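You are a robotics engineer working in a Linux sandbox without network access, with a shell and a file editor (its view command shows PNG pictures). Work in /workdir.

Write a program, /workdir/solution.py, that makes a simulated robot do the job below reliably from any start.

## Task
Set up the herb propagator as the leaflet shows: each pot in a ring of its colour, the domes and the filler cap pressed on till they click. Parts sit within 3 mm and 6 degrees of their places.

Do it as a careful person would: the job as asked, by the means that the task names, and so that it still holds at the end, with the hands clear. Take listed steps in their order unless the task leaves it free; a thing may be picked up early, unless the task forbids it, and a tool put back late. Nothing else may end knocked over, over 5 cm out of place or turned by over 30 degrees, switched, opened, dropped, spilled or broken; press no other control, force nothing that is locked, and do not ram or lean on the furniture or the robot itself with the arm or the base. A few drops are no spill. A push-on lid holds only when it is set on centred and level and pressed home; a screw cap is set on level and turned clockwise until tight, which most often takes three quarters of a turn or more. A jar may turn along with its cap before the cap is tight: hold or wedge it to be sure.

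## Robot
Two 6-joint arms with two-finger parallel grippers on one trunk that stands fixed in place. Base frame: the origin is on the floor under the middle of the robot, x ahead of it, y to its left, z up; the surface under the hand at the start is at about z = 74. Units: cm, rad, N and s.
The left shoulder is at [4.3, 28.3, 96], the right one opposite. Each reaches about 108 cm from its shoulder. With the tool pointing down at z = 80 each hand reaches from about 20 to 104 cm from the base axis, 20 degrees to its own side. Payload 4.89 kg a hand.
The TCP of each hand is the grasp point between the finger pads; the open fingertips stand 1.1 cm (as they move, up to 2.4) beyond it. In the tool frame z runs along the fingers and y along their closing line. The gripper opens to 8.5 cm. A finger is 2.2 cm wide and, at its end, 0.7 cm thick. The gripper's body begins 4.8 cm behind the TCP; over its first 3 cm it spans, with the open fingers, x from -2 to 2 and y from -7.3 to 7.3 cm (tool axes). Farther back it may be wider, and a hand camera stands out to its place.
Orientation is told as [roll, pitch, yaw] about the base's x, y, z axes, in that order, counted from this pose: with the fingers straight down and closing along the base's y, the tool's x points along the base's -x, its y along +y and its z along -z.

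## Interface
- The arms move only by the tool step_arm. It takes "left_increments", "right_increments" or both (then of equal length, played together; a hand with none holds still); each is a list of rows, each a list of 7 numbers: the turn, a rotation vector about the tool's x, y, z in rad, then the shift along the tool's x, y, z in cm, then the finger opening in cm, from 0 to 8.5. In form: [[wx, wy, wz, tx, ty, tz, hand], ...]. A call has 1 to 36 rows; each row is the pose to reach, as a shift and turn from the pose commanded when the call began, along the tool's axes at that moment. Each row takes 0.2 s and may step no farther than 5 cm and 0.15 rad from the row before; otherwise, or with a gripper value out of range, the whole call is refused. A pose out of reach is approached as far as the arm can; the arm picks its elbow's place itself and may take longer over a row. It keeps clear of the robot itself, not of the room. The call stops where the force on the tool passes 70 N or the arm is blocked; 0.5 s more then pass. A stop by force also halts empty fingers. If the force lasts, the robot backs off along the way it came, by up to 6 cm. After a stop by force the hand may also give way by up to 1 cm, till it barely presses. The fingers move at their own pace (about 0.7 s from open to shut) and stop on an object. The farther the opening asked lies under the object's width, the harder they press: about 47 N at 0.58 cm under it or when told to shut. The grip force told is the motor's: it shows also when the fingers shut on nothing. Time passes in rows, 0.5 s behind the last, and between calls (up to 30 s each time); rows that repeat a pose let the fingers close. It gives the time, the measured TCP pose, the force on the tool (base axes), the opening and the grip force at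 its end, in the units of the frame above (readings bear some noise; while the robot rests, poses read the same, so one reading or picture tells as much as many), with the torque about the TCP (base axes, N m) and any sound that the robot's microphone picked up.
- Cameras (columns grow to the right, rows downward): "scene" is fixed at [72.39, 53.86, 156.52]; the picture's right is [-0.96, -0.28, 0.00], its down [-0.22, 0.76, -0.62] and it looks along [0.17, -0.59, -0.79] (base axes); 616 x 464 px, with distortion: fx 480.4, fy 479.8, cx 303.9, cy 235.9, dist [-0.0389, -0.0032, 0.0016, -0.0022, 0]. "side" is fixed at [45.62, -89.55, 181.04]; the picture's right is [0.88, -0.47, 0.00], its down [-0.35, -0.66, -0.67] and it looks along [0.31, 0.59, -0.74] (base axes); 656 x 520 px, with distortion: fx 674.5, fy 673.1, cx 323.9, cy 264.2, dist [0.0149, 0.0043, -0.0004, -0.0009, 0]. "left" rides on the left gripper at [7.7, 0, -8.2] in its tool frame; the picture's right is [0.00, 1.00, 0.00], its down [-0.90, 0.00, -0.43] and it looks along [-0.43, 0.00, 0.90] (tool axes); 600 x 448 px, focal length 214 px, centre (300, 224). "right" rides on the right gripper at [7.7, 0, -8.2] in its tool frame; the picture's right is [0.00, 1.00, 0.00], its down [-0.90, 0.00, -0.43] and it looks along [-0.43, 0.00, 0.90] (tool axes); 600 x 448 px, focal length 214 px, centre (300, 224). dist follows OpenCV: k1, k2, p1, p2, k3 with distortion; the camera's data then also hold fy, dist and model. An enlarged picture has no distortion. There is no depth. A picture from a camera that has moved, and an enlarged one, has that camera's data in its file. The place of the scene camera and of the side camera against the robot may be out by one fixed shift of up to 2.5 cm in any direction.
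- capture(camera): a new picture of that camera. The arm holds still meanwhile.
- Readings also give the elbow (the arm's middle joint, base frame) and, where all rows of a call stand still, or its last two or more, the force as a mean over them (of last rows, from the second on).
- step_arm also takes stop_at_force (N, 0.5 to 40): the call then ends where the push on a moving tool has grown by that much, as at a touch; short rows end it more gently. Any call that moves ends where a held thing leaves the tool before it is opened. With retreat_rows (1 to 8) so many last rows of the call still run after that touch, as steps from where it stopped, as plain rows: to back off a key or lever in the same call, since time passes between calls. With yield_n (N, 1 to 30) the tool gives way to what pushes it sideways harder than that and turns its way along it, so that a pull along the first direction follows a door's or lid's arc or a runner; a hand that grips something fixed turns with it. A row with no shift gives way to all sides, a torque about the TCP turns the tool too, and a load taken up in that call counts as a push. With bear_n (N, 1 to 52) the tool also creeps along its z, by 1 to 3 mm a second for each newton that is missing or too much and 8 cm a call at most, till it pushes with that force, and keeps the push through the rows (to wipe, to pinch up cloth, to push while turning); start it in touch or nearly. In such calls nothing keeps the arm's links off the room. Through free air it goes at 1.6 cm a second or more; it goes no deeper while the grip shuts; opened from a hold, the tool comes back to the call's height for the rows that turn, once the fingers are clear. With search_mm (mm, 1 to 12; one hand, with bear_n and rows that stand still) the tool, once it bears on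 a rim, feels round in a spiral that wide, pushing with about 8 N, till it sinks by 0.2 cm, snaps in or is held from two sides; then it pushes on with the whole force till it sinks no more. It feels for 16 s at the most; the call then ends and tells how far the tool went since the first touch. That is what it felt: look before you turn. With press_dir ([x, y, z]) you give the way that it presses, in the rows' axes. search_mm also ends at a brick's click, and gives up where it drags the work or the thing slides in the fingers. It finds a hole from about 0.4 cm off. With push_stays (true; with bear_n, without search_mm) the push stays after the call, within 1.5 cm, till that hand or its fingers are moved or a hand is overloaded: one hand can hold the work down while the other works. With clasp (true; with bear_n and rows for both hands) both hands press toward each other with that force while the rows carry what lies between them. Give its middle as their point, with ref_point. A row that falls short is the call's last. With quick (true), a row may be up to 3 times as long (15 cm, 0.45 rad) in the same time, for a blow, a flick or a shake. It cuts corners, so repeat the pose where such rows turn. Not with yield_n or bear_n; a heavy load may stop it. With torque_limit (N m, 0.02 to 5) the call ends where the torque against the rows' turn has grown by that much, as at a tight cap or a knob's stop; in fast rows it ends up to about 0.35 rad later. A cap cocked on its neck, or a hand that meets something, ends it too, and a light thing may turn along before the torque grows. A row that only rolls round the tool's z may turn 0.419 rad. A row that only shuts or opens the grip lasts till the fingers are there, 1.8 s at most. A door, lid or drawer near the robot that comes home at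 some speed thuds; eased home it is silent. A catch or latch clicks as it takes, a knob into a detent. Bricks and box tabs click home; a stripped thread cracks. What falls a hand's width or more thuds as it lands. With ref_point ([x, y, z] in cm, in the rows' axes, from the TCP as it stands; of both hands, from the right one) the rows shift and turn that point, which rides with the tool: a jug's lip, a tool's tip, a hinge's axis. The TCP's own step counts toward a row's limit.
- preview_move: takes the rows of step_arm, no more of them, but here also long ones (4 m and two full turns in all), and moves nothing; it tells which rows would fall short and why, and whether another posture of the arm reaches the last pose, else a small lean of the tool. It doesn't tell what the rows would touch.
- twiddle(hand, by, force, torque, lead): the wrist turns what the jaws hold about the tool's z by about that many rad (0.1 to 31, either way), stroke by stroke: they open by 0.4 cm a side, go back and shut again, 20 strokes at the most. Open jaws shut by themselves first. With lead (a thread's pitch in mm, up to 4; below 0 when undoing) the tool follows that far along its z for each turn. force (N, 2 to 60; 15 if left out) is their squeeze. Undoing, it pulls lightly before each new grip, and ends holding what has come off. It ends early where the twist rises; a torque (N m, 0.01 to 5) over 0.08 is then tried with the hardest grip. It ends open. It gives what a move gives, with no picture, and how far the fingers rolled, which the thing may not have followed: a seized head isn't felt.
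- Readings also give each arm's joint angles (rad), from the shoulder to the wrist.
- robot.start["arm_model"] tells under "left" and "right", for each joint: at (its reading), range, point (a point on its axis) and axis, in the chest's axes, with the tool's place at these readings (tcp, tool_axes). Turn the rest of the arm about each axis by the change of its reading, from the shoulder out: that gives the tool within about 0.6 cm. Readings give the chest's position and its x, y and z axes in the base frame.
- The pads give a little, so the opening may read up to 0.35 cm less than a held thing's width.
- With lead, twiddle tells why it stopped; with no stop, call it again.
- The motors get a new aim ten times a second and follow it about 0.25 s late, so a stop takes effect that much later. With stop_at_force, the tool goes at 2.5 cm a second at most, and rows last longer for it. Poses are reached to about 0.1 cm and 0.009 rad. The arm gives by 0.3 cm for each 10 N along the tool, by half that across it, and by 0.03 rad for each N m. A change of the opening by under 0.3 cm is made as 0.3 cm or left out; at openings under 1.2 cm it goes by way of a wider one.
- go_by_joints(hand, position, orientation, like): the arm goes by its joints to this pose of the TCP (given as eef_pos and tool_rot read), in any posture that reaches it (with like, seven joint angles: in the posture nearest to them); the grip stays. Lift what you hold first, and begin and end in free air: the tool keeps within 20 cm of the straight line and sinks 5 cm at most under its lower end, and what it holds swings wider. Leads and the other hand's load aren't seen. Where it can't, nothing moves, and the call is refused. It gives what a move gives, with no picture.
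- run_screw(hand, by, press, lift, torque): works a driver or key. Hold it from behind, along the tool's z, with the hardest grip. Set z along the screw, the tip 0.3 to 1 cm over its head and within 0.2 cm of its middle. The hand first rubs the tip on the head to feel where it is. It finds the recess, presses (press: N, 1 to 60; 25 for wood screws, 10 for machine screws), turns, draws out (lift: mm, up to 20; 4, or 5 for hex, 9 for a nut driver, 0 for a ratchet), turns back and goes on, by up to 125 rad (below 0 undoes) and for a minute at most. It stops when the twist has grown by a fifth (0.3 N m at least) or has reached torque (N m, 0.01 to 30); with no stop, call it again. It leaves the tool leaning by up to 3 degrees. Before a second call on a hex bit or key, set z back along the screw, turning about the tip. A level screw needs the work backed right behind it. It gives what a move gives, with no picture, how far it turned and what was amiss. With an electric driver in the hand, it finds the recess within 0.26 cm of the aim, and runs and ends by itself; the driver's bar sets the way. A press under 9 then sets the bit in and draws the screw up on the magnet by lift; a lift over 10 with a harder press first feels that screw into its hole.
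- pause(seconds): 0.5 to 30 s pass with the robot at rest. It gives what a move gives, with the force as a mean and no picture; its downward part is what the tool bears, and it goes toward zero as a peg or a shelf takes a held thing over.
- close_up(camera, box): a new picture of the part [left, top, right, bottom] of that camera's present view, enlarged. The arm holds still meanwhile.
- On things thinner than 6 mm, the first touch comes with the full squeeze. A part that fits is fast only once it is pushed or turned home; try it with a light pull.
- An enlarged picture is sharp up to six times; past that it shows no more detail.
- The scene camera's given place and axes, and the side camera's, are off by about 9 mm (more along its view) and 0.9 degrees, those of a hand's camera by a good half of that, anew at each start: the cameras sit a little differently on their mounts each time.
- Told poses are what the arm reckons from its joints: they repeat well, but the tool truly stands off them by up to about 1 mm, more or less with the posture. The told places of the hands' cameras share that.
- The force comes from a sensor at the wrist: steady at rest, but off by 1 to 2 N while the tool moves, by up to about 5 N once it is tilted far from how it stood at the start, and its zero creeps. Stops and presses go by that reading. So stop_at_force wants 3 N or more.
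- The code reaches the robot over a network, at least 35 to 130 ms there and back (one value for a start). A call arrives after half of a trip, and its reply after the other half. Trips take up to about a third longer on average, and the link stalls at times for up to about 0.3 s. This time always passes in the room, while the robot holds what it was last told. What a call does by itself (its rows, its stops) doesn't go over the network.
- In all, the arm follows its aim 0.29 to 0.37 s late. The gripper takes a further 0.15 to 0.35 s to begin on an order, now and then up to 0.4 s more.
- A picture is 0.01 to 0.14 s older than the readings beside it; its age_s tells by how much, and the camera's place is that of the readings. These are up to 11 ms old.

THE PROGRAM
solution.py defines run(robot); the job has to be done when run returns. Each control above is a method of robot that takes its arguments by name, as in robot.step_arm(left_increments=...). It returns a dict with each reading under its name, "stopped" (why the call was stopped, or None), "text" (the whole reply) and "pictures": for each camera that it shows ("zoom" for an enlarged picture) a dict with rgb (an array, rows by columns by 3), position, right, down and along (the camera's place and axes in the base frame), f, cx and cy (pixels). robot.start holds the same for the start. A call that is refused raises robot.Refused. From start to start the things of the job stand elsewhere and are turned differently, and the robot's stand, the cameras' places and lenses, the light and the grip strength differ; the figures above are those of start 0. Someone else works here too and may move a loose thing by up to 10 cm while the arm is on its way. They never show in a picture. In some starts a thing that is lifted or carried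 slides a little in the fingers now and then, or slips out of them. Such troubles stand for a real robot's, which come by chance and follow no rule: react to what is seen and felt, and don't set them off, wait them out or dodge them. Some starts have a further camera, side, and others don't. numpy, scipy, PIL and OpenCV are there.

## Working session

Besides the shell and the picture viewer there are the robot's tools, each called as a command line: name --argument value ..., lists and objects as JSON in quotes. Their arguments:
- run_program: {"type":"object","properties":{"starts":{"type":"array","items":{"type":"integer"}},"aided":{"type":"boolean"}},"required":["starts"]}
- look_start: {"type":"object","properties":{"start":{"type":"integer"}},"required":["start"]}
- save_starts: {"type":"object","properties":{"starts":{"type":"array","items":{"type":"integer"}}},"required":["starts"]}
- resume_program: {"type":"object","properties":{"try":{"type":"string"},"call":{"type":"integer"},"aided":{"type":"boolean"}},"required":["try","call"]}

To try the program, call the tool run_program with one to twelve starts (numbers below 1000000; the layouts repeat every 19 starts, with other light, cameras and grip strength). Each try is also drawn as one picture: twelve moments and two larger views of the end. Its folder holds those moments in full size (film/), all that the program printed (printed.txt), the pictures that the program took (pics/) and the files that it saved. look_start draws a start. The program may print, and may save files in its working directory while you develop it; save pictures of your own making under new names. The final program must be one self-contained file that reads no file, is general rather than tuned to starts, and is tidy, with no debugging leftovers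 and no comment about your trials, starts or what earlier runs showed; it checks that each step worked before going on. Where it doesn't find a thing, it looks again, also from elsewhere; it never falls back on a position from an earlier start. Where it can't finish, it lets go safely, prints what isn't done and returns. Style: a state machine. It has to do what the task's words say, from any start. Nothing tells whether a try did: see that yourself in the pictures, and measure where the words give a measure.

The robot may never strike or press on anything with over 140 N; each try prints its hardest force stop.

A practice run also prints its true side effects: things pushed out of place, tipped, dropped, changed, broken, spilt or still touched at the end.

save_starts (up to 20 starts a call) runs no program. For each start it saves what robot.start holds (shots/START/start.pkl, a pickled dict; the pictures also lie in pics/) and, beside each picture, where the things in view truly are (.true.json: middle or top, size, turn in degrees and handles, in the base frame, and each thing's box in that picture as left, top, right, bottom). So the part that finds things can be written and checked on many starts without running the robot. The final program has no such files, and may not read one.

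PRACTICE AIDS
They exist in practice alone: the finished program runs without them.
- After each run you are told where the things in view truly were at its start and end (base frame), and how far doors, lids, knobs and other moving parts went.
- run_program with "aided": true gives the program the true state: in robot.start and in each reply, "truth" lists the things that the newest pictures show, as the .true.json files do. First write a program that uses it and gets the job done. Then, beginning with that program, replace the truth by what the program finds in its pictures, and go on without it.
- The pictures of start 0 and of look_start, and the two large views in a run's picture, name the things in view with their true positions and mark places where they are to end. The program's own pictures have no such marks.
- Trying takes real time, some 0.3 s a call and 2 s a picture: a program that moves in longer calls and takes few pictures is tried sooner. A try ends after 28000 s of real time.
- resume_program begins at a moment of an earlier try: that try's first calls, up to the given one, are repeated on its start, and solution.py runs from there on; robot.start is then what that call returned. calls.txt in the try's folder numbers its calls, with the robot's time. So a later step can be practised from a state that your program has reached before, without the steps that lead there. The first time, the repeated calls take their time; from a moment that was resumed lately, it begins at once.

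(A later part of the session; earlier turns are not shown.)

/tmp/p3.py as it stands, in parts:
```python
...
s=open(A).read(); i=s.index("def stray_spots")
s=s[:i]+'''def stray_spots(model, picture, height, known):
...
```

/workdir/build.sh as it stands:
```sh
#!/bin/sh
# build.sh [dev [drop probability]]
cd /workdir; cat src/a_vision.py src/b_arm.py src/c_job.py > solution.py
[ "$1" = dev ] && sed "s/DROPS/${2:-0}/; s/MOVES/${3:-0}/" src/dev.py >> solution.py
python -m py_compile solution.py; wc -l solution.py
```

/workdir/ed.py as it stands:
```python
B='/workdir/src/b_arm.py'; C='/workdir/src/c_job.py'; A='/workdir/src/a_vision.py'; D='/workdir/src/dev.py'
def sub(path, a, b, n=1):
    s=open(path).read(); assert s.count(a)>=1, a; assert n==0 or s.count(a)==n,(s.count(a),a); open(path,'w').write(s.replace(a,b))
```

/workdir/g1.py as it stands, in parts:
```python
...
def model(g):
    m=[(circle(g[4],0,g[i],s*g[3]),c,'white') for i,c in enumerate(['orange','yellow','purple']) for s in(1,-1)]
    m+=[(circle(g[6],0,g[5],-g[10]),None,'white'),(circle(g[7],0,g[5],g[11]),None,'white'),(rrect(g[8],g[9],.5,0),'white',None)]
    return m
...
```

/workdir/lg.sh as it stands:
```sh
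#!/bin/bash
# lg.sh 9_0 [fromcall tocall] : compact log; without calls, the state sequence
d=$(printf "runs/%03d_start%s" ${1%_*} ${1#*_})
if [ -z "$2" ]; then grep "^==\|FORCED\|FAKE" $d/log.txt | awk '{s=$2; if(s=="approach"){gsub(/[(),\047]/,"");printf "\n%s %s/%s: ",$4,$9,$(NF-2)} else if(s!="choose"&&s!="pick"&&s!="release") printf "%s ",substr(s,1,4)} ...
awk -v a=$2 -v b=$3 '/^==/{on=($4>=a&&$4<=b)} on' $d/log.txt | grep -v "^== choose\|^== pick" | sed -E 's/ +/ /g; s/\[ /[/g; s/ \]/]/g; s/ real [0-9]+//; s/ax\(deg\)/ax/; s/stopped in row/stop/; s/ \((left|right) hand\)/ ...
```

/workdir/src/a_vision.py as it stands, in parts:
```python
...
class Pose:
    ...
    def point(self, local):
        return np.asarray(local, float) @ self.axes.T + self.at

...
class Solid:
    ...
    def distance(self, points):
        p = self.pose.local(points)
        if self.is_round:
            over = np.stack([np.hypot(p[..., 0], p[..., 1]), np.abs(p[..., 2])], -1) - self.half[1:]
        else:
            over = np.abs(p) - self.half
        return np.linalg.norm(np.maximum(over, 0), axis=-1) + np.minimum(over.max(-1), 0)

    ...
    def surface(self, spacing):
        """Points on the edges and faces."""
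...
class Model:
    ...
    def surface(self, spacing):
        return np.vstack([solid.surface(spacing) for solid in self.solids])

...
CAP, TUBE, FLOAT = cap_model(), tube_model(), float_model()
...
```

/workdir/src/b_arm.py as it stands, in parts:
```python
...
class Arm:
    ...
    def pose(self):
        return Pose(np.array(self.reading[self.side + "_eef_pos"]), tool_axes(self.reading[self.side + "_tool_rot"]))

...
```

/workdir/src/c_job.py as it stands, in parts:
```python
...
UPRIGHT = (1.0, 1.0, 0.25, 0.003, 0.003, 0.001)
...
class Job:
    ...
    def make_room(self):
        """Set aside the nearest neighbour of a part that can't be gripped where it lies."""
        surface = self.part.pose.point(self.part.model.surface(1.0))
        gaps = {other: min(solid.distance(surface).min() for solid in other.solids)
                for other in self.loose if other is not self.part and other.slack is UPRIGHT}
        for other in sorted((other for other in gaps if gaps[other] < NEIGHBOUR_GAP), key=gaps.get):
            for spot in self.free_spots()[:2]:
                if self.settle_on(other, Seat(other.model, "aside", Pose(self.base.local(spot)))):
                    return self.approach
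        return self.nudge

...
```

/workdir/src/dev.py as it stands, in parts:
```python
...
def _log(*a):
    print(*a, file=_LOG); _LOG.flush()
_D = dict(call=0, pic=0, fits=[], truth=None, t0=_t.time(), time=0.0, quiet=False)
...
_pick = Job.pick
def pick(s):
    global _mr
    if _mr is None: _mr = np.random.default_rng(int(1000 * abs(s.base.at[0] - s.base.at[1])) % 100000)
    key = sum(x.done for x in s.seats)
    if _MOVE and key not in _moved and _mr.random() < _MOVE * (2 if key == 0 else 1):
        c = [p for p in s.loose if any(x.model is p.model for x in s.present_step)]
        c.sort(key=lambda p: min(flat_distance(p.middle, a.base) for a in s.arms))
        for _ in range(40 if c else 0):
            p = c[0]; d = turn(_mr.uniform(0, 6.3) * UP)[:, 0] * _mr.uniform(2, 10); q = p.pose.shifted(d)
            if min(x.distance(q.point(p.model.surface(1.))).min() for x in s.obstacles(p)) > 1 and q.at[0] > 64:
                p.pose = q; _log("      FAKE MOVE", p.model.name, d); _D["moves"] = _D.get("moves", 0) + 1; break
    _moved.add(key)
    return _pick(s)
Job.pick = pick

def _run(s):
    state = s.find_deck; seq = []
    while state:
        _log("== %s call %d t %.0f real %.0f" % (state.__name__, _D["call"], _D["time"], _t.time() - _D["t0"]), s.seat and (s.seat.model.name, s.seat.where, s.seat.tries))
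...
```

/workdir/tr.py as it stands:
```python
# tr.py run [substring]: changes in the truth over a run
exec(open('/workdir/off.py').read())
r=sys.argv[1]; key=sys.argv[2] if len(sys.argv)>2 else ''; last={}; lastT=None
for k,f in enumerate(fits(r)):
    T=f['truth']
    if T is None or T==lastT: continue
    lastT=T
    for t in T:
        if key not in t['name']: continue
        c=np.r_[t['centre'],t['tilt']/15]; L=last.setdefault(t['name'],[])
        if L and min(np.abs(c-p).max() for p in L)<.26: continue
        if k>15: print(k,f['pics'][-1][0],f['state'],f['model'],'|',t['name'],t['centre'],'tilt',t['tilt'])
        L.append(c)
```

View /workdir/v/a.png

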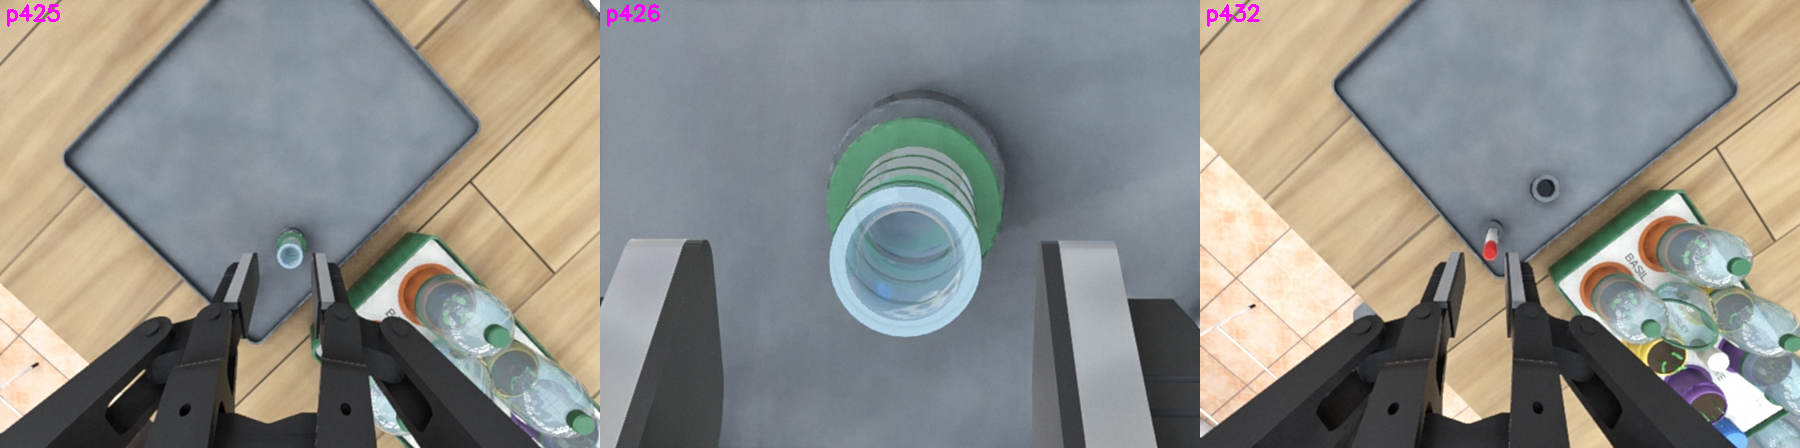

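```bash
cd /workdir && cat > /tmp/p.py <<'E'
from ed import *
sub(C,'''        gaps = {other: min(solid.distance(surface).min() for solid in other.solids)
                for other in self.loose if other is not self.part and other.slack is UPRIGHT}
''','''        gaps = {other: min(solid.distance(surface).min() for solid in other.solids) for other in self.loose
                if other is not self.part and other.slack is UPRIGHT and other.model not in (TUBE, FLOAT)}
''')
sub(D,'''    _moved.add(key)
    return _pick(s)''','''    _moved.add(key)
    if _DROP and not _D.get("room"):
        for p in s.loose:
            S = p.pose.point(p.model.surface(1.0))
            if p.pose.lean > 0.5 and any(x.distance(S).min() < 3.4 for o in s.loose if o is not p and o.model not in (TUBE, FLOAT) for x in o.solids):
                _D["room"] = 1; s.part = p; _log("      FORCED ROOM"); return s.make_room
    return _pick(s)''')
E
PYTHONPATH=. python /tmp/p.py; ./build.sh dev 0.12 0; mkdir -p bak/v28 && cp src/*.py bak/v28/; timeout 200 python h8.py 2 6
```

```text
1933 solution.py
15  75 h293 [104. -22.] OKh 3.7 2s
16  75 h237 [ 97. -37.] OK 1.9 1s
 9  75 h323 [ 89. -24.] OK 5.6 5s
 7  75 h176 [102. -11.] OK 3.0 1s
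 1  90 h182 [ 97. -28.] OK 5.2 3s
 1  75 h  4 [ 97. -30.] OKh 2.6 2s
```

run_program --starts '[46,47,48,49,50,51,52,53]' --aided true

```text
start 46: the program ran to its end; ended at 1151 s after 787 calls; force stops 0; side effects: none; picture: runs/028_start46/film.png
truly, at the start (base frame, cm): propagator trough middle [85.0, -3.0, 76.1], turned -90.0 degrees; gauge tube middle [83.0, 19.3, 78.2], turned -90.0 degrees; red-tipped float middle [76.0, 19.3, 79.3], turned -90.0 degrees; pot deck middle [88.5, 32.5, 75.8], turned 0.0 degrees; orange basil pot middle [97.5, -29.3, 77.1], turned 133.0 degrees; orange basil pot middle [90.2, -35.5, 77.1], turned -91.0 degrees; yellow parsley pot middle [91.8, -42.2, 77.1], turned -99.0 degrees; yellow parsley pot middle [110.2, -30.8, 76.7], turned -82.0 degrees; purple chive pot middle [100.9, -46.9, 77.1], turned 89.0 degrees; purple chive pot middle [90.4, -26.9, 77.1], turned -91.0 degrees; clear dome middle [82.8, -26.7, 76.8], turned -91.0 degrees; clear dome middle [82.6, -35.3, 76.8], turned -91.0 degrees; blue filler cap middle [90.0, 19.3, 75.6], turned -90.0 degrees; clear dome middle [82.4, -43.9, 76.8], turned -91.0 degrees; clear dome middle [75.2, -26.5, 76.8], turned -91.0 degrees; clear dome middle [75.0, -35.1, 76.8], turned -91.0 degrees
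truly, at the end (base frame, cm): propagator trough middle [85.2, -2.9, 76.1], turned -90.0 degrees; gauge tube middle [88.9, -14.7, 78.4], turned -110.0 degrees; red-tipped float middle [82.4, 3.2, 78.3], turned -128.0 degrees; pot deck middle [85.2, -2.9, 78.8], turned -90.0 degrees; orange basil pot middle [81.6, 7.5, 77.5], turned 158.0 degrees; orange basil pot middle [88.7, 7.6, 77.5], turned -121.0 degrees; yellow parsley pot middle [88.8, -0.1, 77.5], turned -68.0 degrees; yellow parsley pot middle [81.6, -0.1, 77.5], turned -21.0 degrees; purple chive pot middle [81.7, -7.7, 77.5], turned 114.0 degrees; purple chive pot middle [88.9, -7.6, 77.5], turned -41.0 degrees; clear dome middle [81.7, -7.7, 82.0], turned 168.0 degrees; clear dome middle [81.6, -0.1, 82.0], turned -96.0 degrees; blue filler cap middle [81.7, -14.7, 78.2], turned 156.0 degrees; clear dome middle [88.9, -7.6, 82.0], turned -26.0 degrees; clear dome middle [81.6, 7.5, 82.0], turned -69.0 degrees; clear dome middle [88.8, -0.1, 82.0], turned -48.0 degrees
Not done: float in the gauge tube
approach:21 grasp:18 carry:17 align:15 insert:15 check:14 press:7 check_others:7 search:1 lost:5 hunt:8 examine:10 make_room:5 nudge:4 hand_over:1 put_down:1 inspect:2 give_up_grip:1 drops 2 moves 0 sim 1151 real 1536 calls 787

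start 47: the program ran to its end; ended at 831 s after 461 calls; force stops 0; side effects: none; picture: runs/028_start47/film.png
truly, at the start (base frame, cm): propagator trough middle [85.0, -3.0, 76.1], turned -90.0 degrees; gauge tube middle [83.0, 19.3, 78.2], turned -90.0 degrees; red-tipped float middle [76.0, 19.3, 79.3], turned -90.0 degrees; pot deck middle [88.5, 32.5, 75.8], turned 0.0 degrees; orange basil pot middle [112.1, -26.0, 76.7], turned 16.0 degrees; orange basil pot middle [93.7, -32.9, 77.1], turned -121.0 degrees; yellow parsley pot middle [84.5, -51.1, 76.7], turned -146.0 degrees; yellow parsley pot middle [97.8, -24.2, 77.1], turned -90.0 degrees; purple chive pot middle [102.4, -49.4, 76.7], turned 104.0 degrees; purple chive pot middle [90.2, -24.2, 77.1], turned -90.0 degrees; clear dome middle [82.6, -24.2, 76.8], turned -90.0 degrees; clear dome middle [82.6, -32.8, 76.8], turned -90.0 degrees; blue filler cap middle [90.0, 19.3, 75.6], turned -90.0 degrees; clear dome middle [82.6, -41.4, 76.8], turned -90.0 degrees; clear dome middle [75.0, -24.2, 76.8], turned -90.0 degrees; clear dome middle [75.0, -32.8, 76.8], turned -90.0 degrees
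truly, at the end (base frame, cm): propagator trough middle [85.0, -2.9, 76.1], turned -90.0 degrees; gauge tube middle [88.8, -14.7, 78.4], turned -106.0 degrees; red-tipped float middle [88.8, -14.8, 79.3], turned -115.0 degrees; pot deck middle [85.1, -2.9, 78.8], turned -90.0 degrees; orange basil pot middle [81.6, 7.5, 77.5], turned -44.0 degrees; orange basil pot middle [88.8, 7.5, 77.5], turned -156.0 degrees; yellow parsley pot middle [88.7, -0.1, 77.5], turned -117.0 degrees; yellow parsley pot middle [81.5, -0.1, 77.5], turned -160.0 degrees; purple chive pot middle [81.6, -7.7, 77.5], turned 129.0 degrees; purple chive pot middle [88.8, -7.7, 77.5], turned -139.0 degrees; clear dome middle [81.5, -0.1, 82.0], turned -5.0 degrees; clear dome middle [81.6, -7.7, 82.0], turned -164.0 degrees; blue filler cap middle [81.5, -14.7, 78.2], turned -76.0 degrees; clear dome middle [81.6, 7.5, 82.0], turned -79.0 degrees; clear dome middle [88.7, -0.1, 82.0], turned -75.0 degrees; clear dome middle [88.8, -7.7, 82.0], turned 159.0 degrees
The propagator is set up.
approach:21 grasp:20 carry:19 align:16 insert:16 check:15 press:7 check_others:7 search:1 give_up_grip:1 examine:7 lost:3 hunt:3 make_room:1 hand_over:3 inspect:1 drops 3 moves 0 sim 831 real 1144 calls 461

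start 48: the program ran to its end; ended at 676 s after 392 calls; force stops 0; side effects: none; picture: runs/028_start48/film.png
truly, at the start (base frame, cm): propagator trough middle [85.0, -8.0, 76.1], turned -90.0 degrees; gauge tube middle [83.0, 14.3, 78.2], turned -90.0 degrees; red-tipped float middle [76.0, 14.3, 79.3], turned -90.0 degrees; pot deck middle [88.5, 27.5, 75.8], turned 0.0 degrees; orange basil pot middle [98.3, -39.2, 77.1], turned -89.0 degrees; orange basil pot middle [101.8, -50.3, 77.1], turned -159.0 degrees; yellow parsley pot middle [91.7, -32.1, 77.1], turned -83.0 degrees; yellow parsley pot middle [98.1, -30.6, 77.1], turned -89.0 degrees; purple chive pot middle [89.3, -54.6, 76.7], turned 10.0 degrees; purple chive pot middle [109.8, -32.6, 76.7], turned -166.0 degrees; clear dome middle [82.9, -30.9, 76.8], turned -89.0 degrees; clear dome middle [83.1, -39.5, 76.8], turned -89.0 degrees; blue filler cap middle [90.0, 14.3, 75.6], turned -90.0 degrees; clear dome middle [83.2, -48.0, 76.8], turned -89.0 degrees; clear dome middle [75.3, -31.0, 76.8], turned -89.0 degrees; clear dome middle [75.5, -39.6, 76.8], turned -89.0 degrees
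truly, at the end (base frame, cm): propagator trough middle [85.0, -8.0, 76.1], turned -90.0 degrees; gauge tube middle [88.5, -19.9, 78.4], turned -114.0 degrees; red-tipped float middle [88.4, -19.9, 79.3], turned -116.0 degrees; pot deck middle [85.0, -8.0, 78.8], turned -90.0 degrees; orange basil pot middle [81.5, 2.4, 77.5], turned 178.0 degrees; orange basil pot middle [88.6, 2.3, 77.5], turned -134.0 degrees; yellow parsley pot middle [88.6, -5.2, 77.5], turned -53.0 degrees; yellow parsley pot middle [81.3, -5.2, 77.5], turned 37.0 degrees; purple chive pot middle [88.5, -12.9, 77.5], turned 106.0 degrees; purple chive pot middle [112.3, -9.7, 76.2], turned 129.0 degrees; clear dome middle [82.9, -30.9, 76.8], turned -89.0 degrees; clear dome middle [81.5, 2.4, 82.0], turned -77.0 degrees; blue filler cap middle [81.3, -19.8, 78.2], turned -75.0 degrees; clear dome middle [81.3, -5.2, 82.0], turned 16.0 degrees; clear dome middle [88.5, -12.9, 82.0], turned -68.0 degrees; clear dome middle [88.6, 2.3, 82.0], turned -60.0 degrees
Not done: purple pot in the front purple ring; dome on the pot in the front purple ring
approach:18 grasp:16 carry:16 align:14 insert:14 check:13 press:6 check_others:6 search:1 lost:2 hunt:2 examine:8 hand_over:1 make_room:6 nudge:6 inspect:1 drops 2 moves 0 sim 676 real 921 calls 392

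start 49: the program ran to its end; ended at 545 s after 336 calls; force stops 0; side effects: none; picture: runs/028_start49/film.png
truly, at the start (base frame, cm): propagator trough middle [82.7, -8.4, 76.1], turned -89.0 degrees; gauge tube middle [83.0, 14.3, 78.2], turned -90.0 degrees; red-tipped float middle [76.0, 14.3, 79.3], turned -90.0 degrees; pot deck middle [88.5, 27.5, 75.8], turned 0.0 degrees; orange basil pot middle [112.1, -49.0, 76.7], turned -151.0 degrees; orange basil pot middle [96.4, -41.5, 77.1], turned 156.0 degrees; yellow parsley pot middle [111.4, -35.6, 76.7], turned 65.0 degrees; yellow parsley pot middle [98.9, -29.9, 77.1], turned -90.0 degrees; purple chive pot middle [95.7, -53.8, 76.7], turned -3.0 degrees; purple chive pot middle [85.1, -54.7, 76.7], turned 178.0 degrees; clear dome middle [83.7, -29.9, 76.8], turned -90.0 degrees; clear dome middle [83.7, -38.5, 76.8], turned -90.0 degrees; blue filler cap middle [90.0, 14.3, 75.6], turned -90.0 degrees; clear dome middle [83.7, -47.1, 76.8], turned -90.0 degrees; clear dome middle [76.1, -29.9, 76.8], turned -90.0 degrees; clear dome middle [76.1, -38.5, 76.8], turned -90.0 degrees
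truly, at the end (base frame, cm): propagator trough middle [82.8, -8.4, 76.1], turned -89.0 degrees; gauge tube middle [86.7, -20.0, 78.4], turned -118.0 degrees; red-tipped float middle [86.7, -20.0, 79.3], turned -114.0 degrees; pot deck middle [82.9, -8.3, 78.8], turned -89.0 degrees; orange basil pot middle [79.2, 2.0, 77.5], turned -156.0 degrees; orange basil pot middle [86.4, 2.1, 77.5], turned 125.0 degrees; yellow parsley pot middle [79.3, -5.6, 77.5], turned 31.0 degrees; yellow parsley pot middle [86.5, -5.4, 77.5], turned -73.0 degrees; purple chive pot middle [79.4, -13.2, 77.5], turned 22.0 degrees; purple chive pot middle [86.6, -13.0, 77.5], turned -93.0 degrees; clear dome middle [79.4, -13.2, 82.0], turned -158.0 degrees; clear dome middle [79.2, 2.0, 82.0], turned -72.0 degrees; blue filler cap middle [79.5, -20.2, 78.2], turned -84.0 degrees; clear dome middle [79.3, -5.6, 82.0], turned -23.0 degrees; clear dome middle [86.6, -13.0, 82.0], turned -57.0 degrees; clear dome middle [86.4, 2.1, 82.0], turned -25.0 degrees
The propagator is set up.
approach:19 grasp:16 carry:16 align:16 insert:16 check:15 press:7 check_others:7 search:1 give_up_grip:1 inspect:1 drops 0 moves 0 sim 545 real 750 calls 336

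start 50: the program ran to its end; ended at 2462 s after 1182 calls; force stops 1, the hardest at 70 N; side effects: none; picture: runs/028_start50/film.png
truly, at the start (base frame, cm): propagator trough middle [85.0, 7.0, 76.1], turned -90.0 degrees; gauge tube middle [82.7, 31.0, 78.2], turned -90.0 degrees; red-tipped float middle [75.7, 31.1, 79.3], turned -90.0 degrees; pot deck middle [88.2, 44.2, 75.8], turned 0.0 degrees; orange basil pot middle [99.7, -26.2, 77.1], turned 126.0 degrees; orange basil pot middle [107.3, -35.9, 76.7], turned -56.0 degrees; yellow parsley pot middle [91.1, -38.3, 76.7], turned 31.0 degrees; yellow parsley pot middle [109.9, -20.0, 76.7], turned 116.0 degrees; purple chive pot middle [110.0, -28.3, 76.7], turned 97.0 degrees; purple chive pot middle [90.6, -14.4, 77.1], turned -91.0 degrees; clear dome middle [83.0, -14.3, 76.8], turned -91.0 degrees; clear dome middle [82.8, -22.9, 76.8], turned -91.0 degrees; blue filler cap middle [89.7, 31.0, 75.6], turned -90.0 degrees; clear dome middle [82.6, -31.5, 76.8], turned -91.0 degrees; clear dome middle [75.4, -14.1, 76.8], turned -91.0 degrees; clear dome middle [75.2, -22.7, 76.8], turned -91.0 degrees
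truly, at the end (base frame, cm): propagator trough middle [87.1, 4.4, 76.1], turned -87.0 degrees; gauge tube middle [92.8, 28.2, 78.2], turned -69.0 degrees; red-tipped float middle [85.6, 28.7, 79.4], turned -103.0 degrees; pot deck middle [87.2, 4.5, 78.8], turned -87.0 degrees; orange basil pot middle [90.3, 15.1, 77.5], turned -123.0 degrees; orange basil pot middle [83.1, 14.8, 77.5], turned -84.0 degrees; yellow parsley pot middle [90.7, 7.5, 77.5], turned -80.0 degrees; yellow parsley pot middle [110.4, -1.5, 76.2], turned -88.0 degrees; purple chive pot middle [83.8, -0.4, 77.5], turned 120.0 degrees; purple chive pot middle [91.0, -0.1, 77.5], turned -26.0 degrees; clear dome middle [83.1, 14.8, 82.0], turned -66.0 degrees; clear dome middle [86.7, 4.2, 80.2], turned -107.0 degrees; blue filler cap middle [84.1, -7.4, 78.2], turned -62.0 degrees; clear dome middle [90.7, 7.5, 82.0], turned -50.0 degrees; clear dome middle [90.3, 15.1, 82.0], turned -73.0 degrees; clear dome middle [91.0, -0.1, 82.0], turned -80.0 degrees
Not done: yellow pot in the front yellow ring; dome on the pot in the front yellow ring; gauge tube in LEVEL; float in the gauge tube
approach:21 grasp:20 carry:20 align:14 insert:13 check:12 press:6 check_others:6 search:3 lost:29 hunt:31 examine:49 hand_over:2 make_room:32 nudge:31 put_down:3 give_up_grip:1 inspect:5 drops 4 moves 0 sim 2462 real 3205 calls 1182

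start 51: the program ran to its end; ended at 1743 s after 1273 calls; force stops 0; side effects: pp dome5 on the floor; picture: runs/028_start51/film.png
truly, at the start (base frame, cm): propagator trough middle [83.6, -4.0, 76.1], turned -89.0 degrees; gauge tube middle [83.0, 19.3, 78.2], turned -90.0 degrees; red-tipped float middle [76.0, 19.3, 79.3], turned -90.0 degrees; pot deck middle [88.5, 32.5, 75.8], turned 0.0 degrees; orange basil pot middle [108.9, -38.6, 76.7], turned -8.0 degrees; orange basil pot middle [90.4, -34.4, 77.1], turned -88.0 degrees; yellow parsley pot middle [90.6, -41.4, 77.1], turned 161.0 degrees; yellow parsley pot middle [99.6, -28.5, 77.1], turned 57.0 degrees; purple chive pot middle [99.0, -39.1, 77.1], turned -25.0 degrees; purple chive pot middle [90.2, -25.8, 77.1], turned -88.0 degrees; clear dome middle [82.6, -26.1, 76.8], turned -88.0 degrees; clear dome middle [82.8, -34.7, 76.8], turned -88.0 degrees; blue filler cap middle [90.0, 19.3, 75.6], turned -90.0 degrees; clear dome middle [83.1, -43.3, 76.8], turned -88.0 degrees; clear dome middle [75.0, -26.3, 76.8], turned -88.0 degrees; clear dome middle [75.2, -34.9, 76.8], turned -88.0 degrees
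truly, at the end (base frame, cm): propagator trough middle [84.1, -5.7, 76.1], turned -89.0 degrees; gauge tube middle [87.9, -17.3, 78.4], turned -114.0 degrees; red-tipped float middle [87.9, -17.2, 79.3], turned -114.0 degrees; pot deck middle [84.1, -5.6, 78.8], turned -89.0 degrees; orange basil pot middle [118.7, -15.8, 76.2], turned 18.0 degrees; orange basil pot middle [87.5, 4.8, 77.5], turned -107.0 degrees; yellow parsley pot middle [87.7, -2.7, 77.5], turned -174.0 degrees; yellow parsley pot middle [80.5, -2.9, 77.5], turned 45.0 degrees; purple chive pot middle [80.7, -10.5, 77.5], turned -57.0 degrees; purple chive pot middle [87.9, -10.3, 77.5], turned -95.0 degrees; clear dome middle [80.7, -10.5, 82.0], turned -77.0 degrees; clear dome middle [80.5, -2.9, 82.0], turned -65.0 degrees; blue filler cap middle [80.8, -17.5, 78.2], turned 152.0 degrees; clear dome middle [87.9, -10.3, 82.0], turned -23.0 degrees; clear dome middle [87.5, 4.8, 82.0], turned -67.0 degrees; clear dome middle [87.7, -2.7, 82.0], turned -71.0 degrees
Not done: orange pot in the front orange ring; dome on the pot in the front orange ring
approach:21 grasp:21 carry:21 align:17 insert:17 check:16 press:6 check_others:6 search:7 lost:3 hunt:8 examine:15 make_room:8 nudge:7 inspect:2 put_down:1 drops 3 moves 0 sim 1743 real 2096 calls 1273

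start 52: the program ran to its end; ended at 1583 s after 885 calls; force stops 0; side effects: pp pot1 on the floor; picture: runs/028_start52/film.png
truly, at the start (base frame, cm): propagator trough middle [85.0, 2.0, 76.1], turned -90.0 degrees; gauge tube middle [82.5, 25.4, 78.2], turned -90.0 degrees; red-tipped float middle [75.5, 25.4, 79.3], turned -90.0 degrees; pot deck middle [87.9, 38.6, 75.8], turned 0.0 degrees; orange basil pot middle [99.3, -24.9, 77.1], turned -79.0 degrees; orange basil pot middle [91.0, -28.4, 77.1], turned -90.0 degrees; yellow parsley pot middle [91.9, -44.6, 76.7], turned -120.0 degrees; yellow parsley pot middle [107.7, -21.0, 76.7], turned -40.0 degrees; purple chive pot middle [107.6, -41.8, 76.7], turned 126.0 degrees; purple chive pot middle [91.0, -19.8, 77.1], turned -90.0 degrees; clear dome middle [83.4, -19.9, 76.8], turned -90.0 degrees; clear dome middle [83.5, -28.5, 76.8], turned -90.0 degrees; blue filler cap middle [89.5, 25.5, 75.6], turned -90.0 degrees; clear dome middle [83.5, -37.1, 76.8], turned -90.0 degrees; clear dome middle [75.8, -19.9, 76.8], turned -90.0 degrees; clear dome middle [75.9, -28.5, 76.8], turned -90.0 degrees
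truly, at the end (base frame, cm): propagator trough middle [85.0, 2.0, 76.1], turned -90.0 degrees; gauge tube middle [88.7, -10.0, 78.4], turned -114.0 degrees; red-tipped float middle [88.6, -10.0, 79.3], turned -119.0 degrees; pot deck middle [85.1, 1.9, 78.8], turned -90.0 degrees; orange basil pot middle [88.6, 12.3, 77.5], turned -53.0 degrees; orange basil pot middle [29.4, 21.7, 2.2], turned -83.0 degrees; yellow parsley pot middle [88.7, 4.7, 77.5], turned -43.0 degrees; yellow parsley pot middle [81.5, 4.7, 77.5], turned -85.0 degrees; purple chive pot middle [88.7, -2.9, 77.5], turned 107.0 degrees; purple chive pot middle [81.5, -2.9, 77.5], turned 18.0 degrees; clear dome middle [83.4, -19.9, 76.8], turned -90.0 degrees; clear dome middle [81.5, -2.9, 82.0], turned -71.0 degrees; blue filler cap middle [81.5, -9.9, 78.2], turned 141.0 degrees; clear dome middle [81.5, 4.7, 82.0], turned -64.0 degrees; clear dome middle [88.7, -2.9, 82.0], turned -66.0 degrees; clear dome middle [88.7, 4.7, 82.0], turned -66.0 degrees
Not done: orange pot in the front orange ring; dome on the pot in the front orange ring
approach:19 grasp:19 carry:19 align:14 insert:14 check:13 press:6 check_others:6 search:6 lost:3 hunt:12 examine:31 make_room:2 put_down:2 inspect:1 drops 3 moves 0 sim 1583 real 1919 calls 885

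start 53: the program ran to its end; ended at 1188 s after 719 calls; force stops 0; side effects: pp dome1 on the floor; picture: runs/028_start53/film.png
truly, at the start (base frame, cm): propagator trough middle [85.0, 2.0, 76.1], turned -90.0 degrees; gauge tube middle [83.0, 24.3, 78.2], turned -90.0 degrees; red-tipped float middle [76.0, 24.3, 79.3], turned -90.0 degrees; pot deck middle [88.5, 37.5, 75.8], turned 0.0 degrees; orange basil pot middle [95.3, -27.6, 77.1], turned 145.0 degrees; orange basil pot middle [110.2, -27.5, 76.7], turned -62.0 degrees; yellow parsley pot middle [91.3, -37.1, 77.1], turned -90.0 degrees; yellow parsley pot middle [98.9, -19.9, 77.1], turned -90.0 degrees; purple chive pot middle [112.0, -42.0, 76.7], turned 103.0 degrees; purple chive pot middle [91.3, -19.9, 77.1], turned -90.0 degrees; clear dome middle [83.7, -19.9, 76.8], turned -90.0 degrees; clear dome middle [83.7, -28.5, 76.8], turned -90.0 degrees; blue filler cap middle [90.0, 24.3, 75.6], turned -90.0 degrees; clear dome middle [83.7, -37.1, 76.8], turned -90.0 degrees; clear dome middle [76.1, -19.9, 76.8], turned -90.0 degrees; clear dome middle [76.1, -28.5, 76.8], turned -90.0 degrees
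truly, at the end (base frame, cm): 
Not done: orange pot in the front orange ring; dome on the pot in the front orange ring
approach:24 grasp:21 carry:19 align:14 insert:14 check:13 press:6 check_others:6 search:4 lost:4 hunt:7 examine:16 make_room:8 put_down:1 nudge:6 give_up_grip:2 hand_over:1 inspect:1 drops 4 moves 0 sim 1188 real 1513 calls 719
```

```bash
cd /workdir; for r in 51 52 53; do echo "--- $r"; ./lg.sh 28_$r | cut -c1-200 | tail -n +4; done
```

```text
--- 51
91 orange/orange: gras carr DROP lost hunt exam 
   (x1 more)
173 orange/orange: gras carr DROP lost hunt exam make nudg exam make nudg exam make nudg exam make nudg exam make nudg exam make nudg exam sear 
252 dome/orange: gras carr DROP lost hunt exam exam 
344 dome/orange: gras carr alig inse chec insp exam exam exam ROOM make 
384 dome/dome: gras carr put_ exam 
404 yellow/yellow: gras carr alig inse chec make nudg exam 
426 orange/orange: gras carr alig inse chec sear hunt 
581 dome/orange: gras carr alig inse chec pres chec sear hunt 
739 dome/yellow: gras carr alig inse chec pres chec sear hunt 
899 dome/purple: gras carr alig inse chec pres chec sear hunt 
1058 dome/yellow: gras carr alig inse chec pres chec sear hunt 
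1251 float/gauge: gras carr alig inse chec insp fini 

--- 52
77 yellow/yellow: gras carr DROP lost hunt exam ROOM make 
99 orange/pot: gras carr put_ exam 
117 orange/orange: gras carr DROP lost hunt exam 
140 yellow/yellow: gras carr alig inse chec sear hunt exam exam exam 
222 purple/purple: gras carr DROP lost hunt exam exam exam exam 
264 orange/orange: gras carr alig inse chec sear hunt exam exam exam 
345 purple/purple: gras carr alig inse chec sear hunt exam exam exam 
428 yellow/yellow: gras carr alig inse chec sear hunt exam exam exam hunt exam exam hunt exam exam make 
582 dome/dome: gras carr put_ exam 
602 purple/purple: gras carr alig inse chec sear hunt exam exam exam hunt exam exam exam hunt exam 
   (x1 more)
862 float/gauge: gras carr alig inse chec insp fini 

--- 53
146 orange/orange: gras carr DROP lost hunt exam 
169 purple/purple: gras carr DROP lost hunt exam hunt exam ROOM make 
203 dome/dome: make 
206 dome/dome: gras carr put_ 
218 purple/purple: gras carr alig inse chec make nudg exam make nudg exam make nudg exam make nudg exam make nudg exam make nudg exam 
291 dome/yellow: gras carr DROP lost hunt exam exam 
320 dome/yellow: gras give exam 
333 dome/purple: gras carr DROP lost hunt exam 
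357 dome/yellow: gras give exam 
392 dome/purple: sear hunt 
534 dome/purple: gras carr alig inse chec pres chec sear 
567 dome/purple: 
569 dome/yellow: gras carr alig inse chec pres chec sear hunt exam exam 
651 dome/purple: gras hand carr alig inse chec pres chec 
697 float/gauge: gras carr alig inse chec insp fini 
```

```bash
cd /workdir && python tr.py 28_52 orange | head -12; ./lg.sh 28_52 99 125 150 | grep -v "^ fit" | head -50
```

```text
79 p48 examine deck | orange basil pot [71.1, 1.6, 76.7] tilt 0
91 p52 hunt deck | orange basil pot [29.4, 21.7, 2.2] tilt 75
166 p120 align deck | orange basil pot [88.5, 12.2, 82.3] tilt 1
168 p122 check deck | orange basil pot [88.6, 12.3, 77.5] tilt 0
 FORCED ROOM
== make_room call 99 t 171 None
== approach call 99 t 171 ('orange pot', 'aside', 0)
 grip right cost 0.71 pick [0. 0.2 -2.09] put [0 0.2 -1.66] [91.01 -28.26 74.3] lean 0 
 #100 181s r 10rows [90.82 -28.62 85.21] [0. 0.2 -2.09] F [0.2, -0.3, 0.3] gap 6.12 0.1 
== grasp call 102 t 181 ('orange pot', 'aside', 0)
 #103 185s r 14rows [90.79 -28.48 80.09] [0. 0.2 -2.1] F [0.1, 0.1, 0.6] gap 6.12 0.0 
 #105 186s r 1rows [90.78 -28.48 80.1] [0 0.21 -2.1] F [-0.1, -0.1, 0.9] gap 4.76 17.4 
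== carry call 105 t 186 ('orange pot', 'aside', 1)
== put_down call 105 t 186 ('orange pot', 'aside', 1)
 #106 188s r 5rows [90.8 -28.48 88.59] [0 0.21 -2.1] F [0.3, 0.0, -0.6] gap 4.76 17.3 
 #107 191s r 12rows [71.05 1.45 83.45] [0 0.21 -1.66] F [0.1, 0.1, 0.3] gap 4.76 16.9 
 #108 194s r 11rows [71.02 1.32 79.68] [0 0.21 -1.66] F [0.2, -0.3, 1.2] gap 4.76 17.3 ['stop 11: touch
 #109 196s r 1rows [71.02 1.33 79.68] [-0.01 0.2 -1.66] F [0.4, 0.1, 0.6] gap 6.15 0.1 
 #110 198s r 4rows [71.01 1.3 85.07] [0 0.2 -1.66] F [-0.2, -0.5, -0.5] gap 6.15 0.1 
== examine call 110 t 198 ('orange pot', 'aside', 1)
 clues [('orange pot', [71.0, 1.7, 77.4])]
 #111 200s r 7rows [68.28 -3.81 91.] [0.4 0.2 -1.08] F [0.5, 0.8, 0.8] gap 8.52 0.0 
 #113 203s r 13rows [70.13 0.83 90.99] [0. 0. -2.28] F [-0.6, -0.1, -0.5] gap 8.52 0.1 
 #115 206s r 7rows [64.81 -5.69 91.02] [0. 0.75 -2.28] F [0.5, 0.8, 2.2] gap 8.52 0.1 
== approach call 117 t 206 ('orange pot', 'in the back orange ring', 0)
 grip left cost 1.02 pick [0 0.3 -2.97] put [0 0.3 -2.44] [71.05 1.67 74.12] lean 0 
 #118 216s r 12rows [54.12 -48.02 105.] [-0.01 0 -3.] F [0.1, 0.1, -0.3] gap 8.52 0.0 
 #119 219s l 13rows [70.32 1.55 85.02] [0. 0.3 -2.96] F [0.4, 0.5, 0.9] gap 6.12 0.1 
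== grasp call 121 t 219 ('orange pot', 'in the back orange ring', 0)
 #122 223s l 15rows [70.51 1.5 79.7] [0. 0.3 -2.96] F [1.1, 0.5, 0.9] gap 6.12 0.1 
 #124 225s l 1rows [70.51 1.5 79.7] [0. 0.3 -2.97] F [0.4, 0.2, 1.1] gap 4.76 17.7 
== carry call 124 t 225 ('orange pot', 'in the back orange ring', 1)
 #125 226s l 5rows [70.5 1.53 88.6] [0. 0.3 -2.97] F [-0.1, 0.4, 0.5] gap 4.76 17.3 
 #126 229s l 7rows [70.92 1.72 87.29] [-0.42 -0.01 -3.03] F [0.9, -0.2, -0.2] gap 4.76 17.5 
 #127 230s l 1rows [70.93 1.72 87.3] [-0.42 -0.01 -3.03] F [0.7, -0.1, 0.6] gap 6.27 0.1 ['heard: thud']
 FORCED DROP orange pot
```

```bash
cd /workdir && python tr.py 28_53 orange | head -8; python tr.py 28_51 orange | head -12; python tr.py 28_48 purple | head; for r in 48 50 51 53; do grep -B3 "FORCED DROP" runs/028_start$r/log.txt | grep "rows\|FORCED" | awk '{print $5,$6,$7,$8, $1=="FORCED"?$3" "$4:""}' | tr '\n' ' '; echo; done
```

```text
78 p50 align deck | orange basil pot [88.6, 12.6, 82.3] tilt 0
80 p52 check deck | orange basil pot [88.8, 12.4, 77.5] tilt 0
91 p68 hunt purple pot | orange basil pot [109.7, -26.8, 84.2] tilt 0
65 p45 hunt yellow pot | orange basil pot [89.4, -33.5, 77.1] tilt 0
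84 p52 align deck | orange basil pot [87.3, 6.3, 82.4] tilt 0
86 p54 check deck | orange basil pot [87.2, 6.3, 77.5] tilt 0
109 p87 examine orange pot | orange basil pot [118.7, -15.8, 76.2] tilt 75
170 p116 hunt deck | orange basil pot [81.3, 4.3, 79.5] tilt 111
282 p214 align deck | orange basil pot [87.5, 5.0, 82.5] tilt 1
284 p216 check deck | orange basil pot [87.5, 4.8, 77.5] tilt 0
57 p36 align deck | purple chive pot [88.5, -12.9, 82.5] tilt 0
59 p38 check deck | purple chive pot [88.6, -12.8, 77.5] tilt 0
108 p83 hunt deck | purple chive pot [112.2, -9.7, 76.2] tilt 75
[ 97.74 -39.51 88.64]  [ 94.18 -24.24 87.41]  [ 94.17 -24.25 87.42]      orange pot [108.58 -32.97 88.54] [  [ 96.11 -24.26 86.97]  [ 96.11 -24.27 86.97]      purple pot 
[106.27 -36.18 88.66] [  [105.92 -35.89 88.7 ]  [105.92 -35.89 88.72] [-0.04      orange pot [108.63 -20.47 88.72] [  [91.81 -2.91 88.86] [  [91.81 -2.92 88.86] [      yellow pot [ 73.84 -31.61 86.  [ 73.95 -31.32 85.12]  [ 73.95 -31.33 85.11]      dome  [ 82.08 -23.33 89.57]  [82.82 4.1 85.22] [  [82.82 4.1 85.22] [      dome  
[ 89.82 -34.5 88.61]  [ 89.38 -29.56 87.5  [ 89.35 -29.59 87.62]      orange pot [107.72 -38.16 88.45] [0.  [105.99 -35.34 87.05] [-0.43  [105.99 -35.33 87.05] [-0.43      orange pot [ 80.51 -19.55 86.59]  [ 81.91 -13.99 86.62]  [ 81.9 -14. 86.62]      dome  
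[108.89 -27.22 88.29] [-0.  [108.33 -26.47 87.02] [-0.  [108.34 -26.47 87.01] [-0.      orange pot [110.67 -42.3 88.23] [  [107.46 -38.36 88.55] [-0.05  [107.45 -38.37 88.57] [-0.05      purple pot [ 75.53 -28.66 85.94]  [ 76.55 -26.19 85.14]  [ 76.44 -26.16 85.14]      dome  [70.44 2.17 86.56] [0.  [74.19 1.17 84.5 ]  [74.19 1.18 84.49] [-0.12      dome  
```

```bash
cd /workdir && ./lg.sh 28_50 | cut -c1-330 | tail -n +4; python tr.py 28_50 yellow | head -30 | cut -c1-100; python tr.py 28_50 trough | head; grep -n "70 N\|force on the tool passed\|stopped" runs/028_start50/log.txt | grep -v touch | cut -c1-220 | head
```

```text
128 orange/orange: gras carr DROP lost hunt exam 
150 orange/orange: gras hand carr alig inse chec 
190 yellow/yellow: gras carr DROP lost hunt exam make nudg exam make nudg exam make nudg exam make nudg exam make nudg exam make nudg exam 
248 dome/orange: gras carr DROP lost hunt exam ROOM make 
270 dome/dome: gras carr put_ exam 
289 dome/orange: give exam 
299 dome/purple: gras carr alig inse chec pres chec insp sear hunt exam 
400 dome/yellow: gras carr alig inse chec pres chec insp exam 
450 dome/orange: gras carr DROP lost hunt exam exam exam 
475 dome/orange: gras carr alig inse chec pres chec sear hunt exam 
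556 dome/purple: gras hand carr put_ insp exam exam 
596 dome/purple: gras carr alig put_ insp exam 
623 dome/purple: gras carr alig inse chec pres chec make nudg lost hunt exam exam make nudg lost hunt exam exam make nudg lost hunt exam make nudg los

60 p36 align deck | yellow parsley pot [88.7, 9.6, 82.6] tilt 0
62 p38 check deck | yellow parsley pot [88.8, 9.6, 77.5] tilt 0
108 p83 hunt deck | yellow parsley pot [110.4, -1.5, 76.2] tilt 75
212 p139 check_others deck | yellow parsley pot [88.9, 10.0, 77.5] tilt 1
219 p140 inspect deck | yellow parsley pot [88.8, 10.3, 77.7] tilt 3
226 p145 search gauge tube | yellow parsley pot [89.6, 10.8, 77.5] tilt 1
227 p164 examine deck | yellow parsley pot [90.8, 10.0, 77.5] tilt 0
393 p278 hunt float | yellow parsley pot [90.8, 8.7, 77.5] tilt 0
461 p321 hunt deck | yellow parsley pot [90.8, 7.8, 77.5] tilt 0
643 p480 examine gauge tube | yellow parsley pot [90.7, 7.5, 77.5] tilt 0
219 p140 inspect deck | propagator trough [85.3, 7.5, 76.1] tilt 0
226 p145 search gauge tube | propagator trough [86.1, 7.9, 76.1] tilt 0
227 p164 examine deck | propagator trough [87.1, 7.3, 76.1] tilt 0
393 p278 hunt float | propagator trough [87.2, 5.7, 76.1] tilt 0
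461 p321 hunt deck | propagator trough [87.2, 4.8, 76.1] tilt 0
643 p480 examine gauge tube | propagator trough [87.1, 4.4, 76.1] tilt 0
928:   #572 1028s l 30rows [83.2   2.33 86.24] [-0.01  0.21  3.12] F [-0.9, 0.2, 2.5] gap 4.74 7.9 ['stops so far: 1, the hardest at 70 N', 'stopped in row 30 (left hand): the force on the tool passed its limit ']
930:   #573 1029s l 3rows [83.2   2.35 89.47] [-0.01  0.21  3.12] F [-0.9, 0.5, 0.0] gap 4.67 11.7 ['stops so far: 1, the hardest at 70 N']
931:   #574 1032s l 7rows [72.74  7.38 80.97] [0.   0.2  3.13] F [-0.7, 0.8, 0.8] gap 4.67 12.0 ['stops so far: 1, the hardest at 70 N']
932:   #575 1034s l 11rows [72.68  7.29 76.72] [0.   0.2  3.12] F [-0.6, 0.1, 2.8] gap 4.67 11.2 ['stops so far: 1, the hardest at 70 N']
933:   #576 1036s l 1rows [72.66  7.3  76.6 ] [0.   0.2  3.12] F [-0.4, 0.7, 0.5] gap 6.14 0.2 ['stops so far: 1, the hardest at 70 N']
934:   #577 1038s l 5rows [72.66  7.32 84.3 ] [0.   0.2  3.12] F [-0.6, 0.7, 0.5] gap 6.14 0.0 ['stops so far: 1, the hardest at 70 N']
936:   #578 1039s l 3rows [72.72  7.33 88.65] [0.   0.2  3.12] F [0.1, -0.3, 0.0] gap 6.14 0.1 ['stops so far: 1, the hardest at 70 N']
937:   #579 1041s l 5rows [86.38  7.11 92.52] [ 0.   -0.   -2.94] F [-0.5, 0.0, 0.8] gap 8.51 0.0 ['stops so far: 1, the hardest at 70 N']
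938:   #581 1043s l 7rows [76.73  4.99 90.98] [ 0.    0.75 -2.93] F [-0.5, 1.9, -0.7] gap 8.51 0.1 ['stops so far: 1, the hardest at 70 N']
949:   #583 1046s l 11rows [67.4   4.87 91.02] [ 0.4  0.2 -1.8] F [0.0, 1.0, 0.9] gap 8.51 0.0 ['stops so far: 1, the hardest at 70 N']
```

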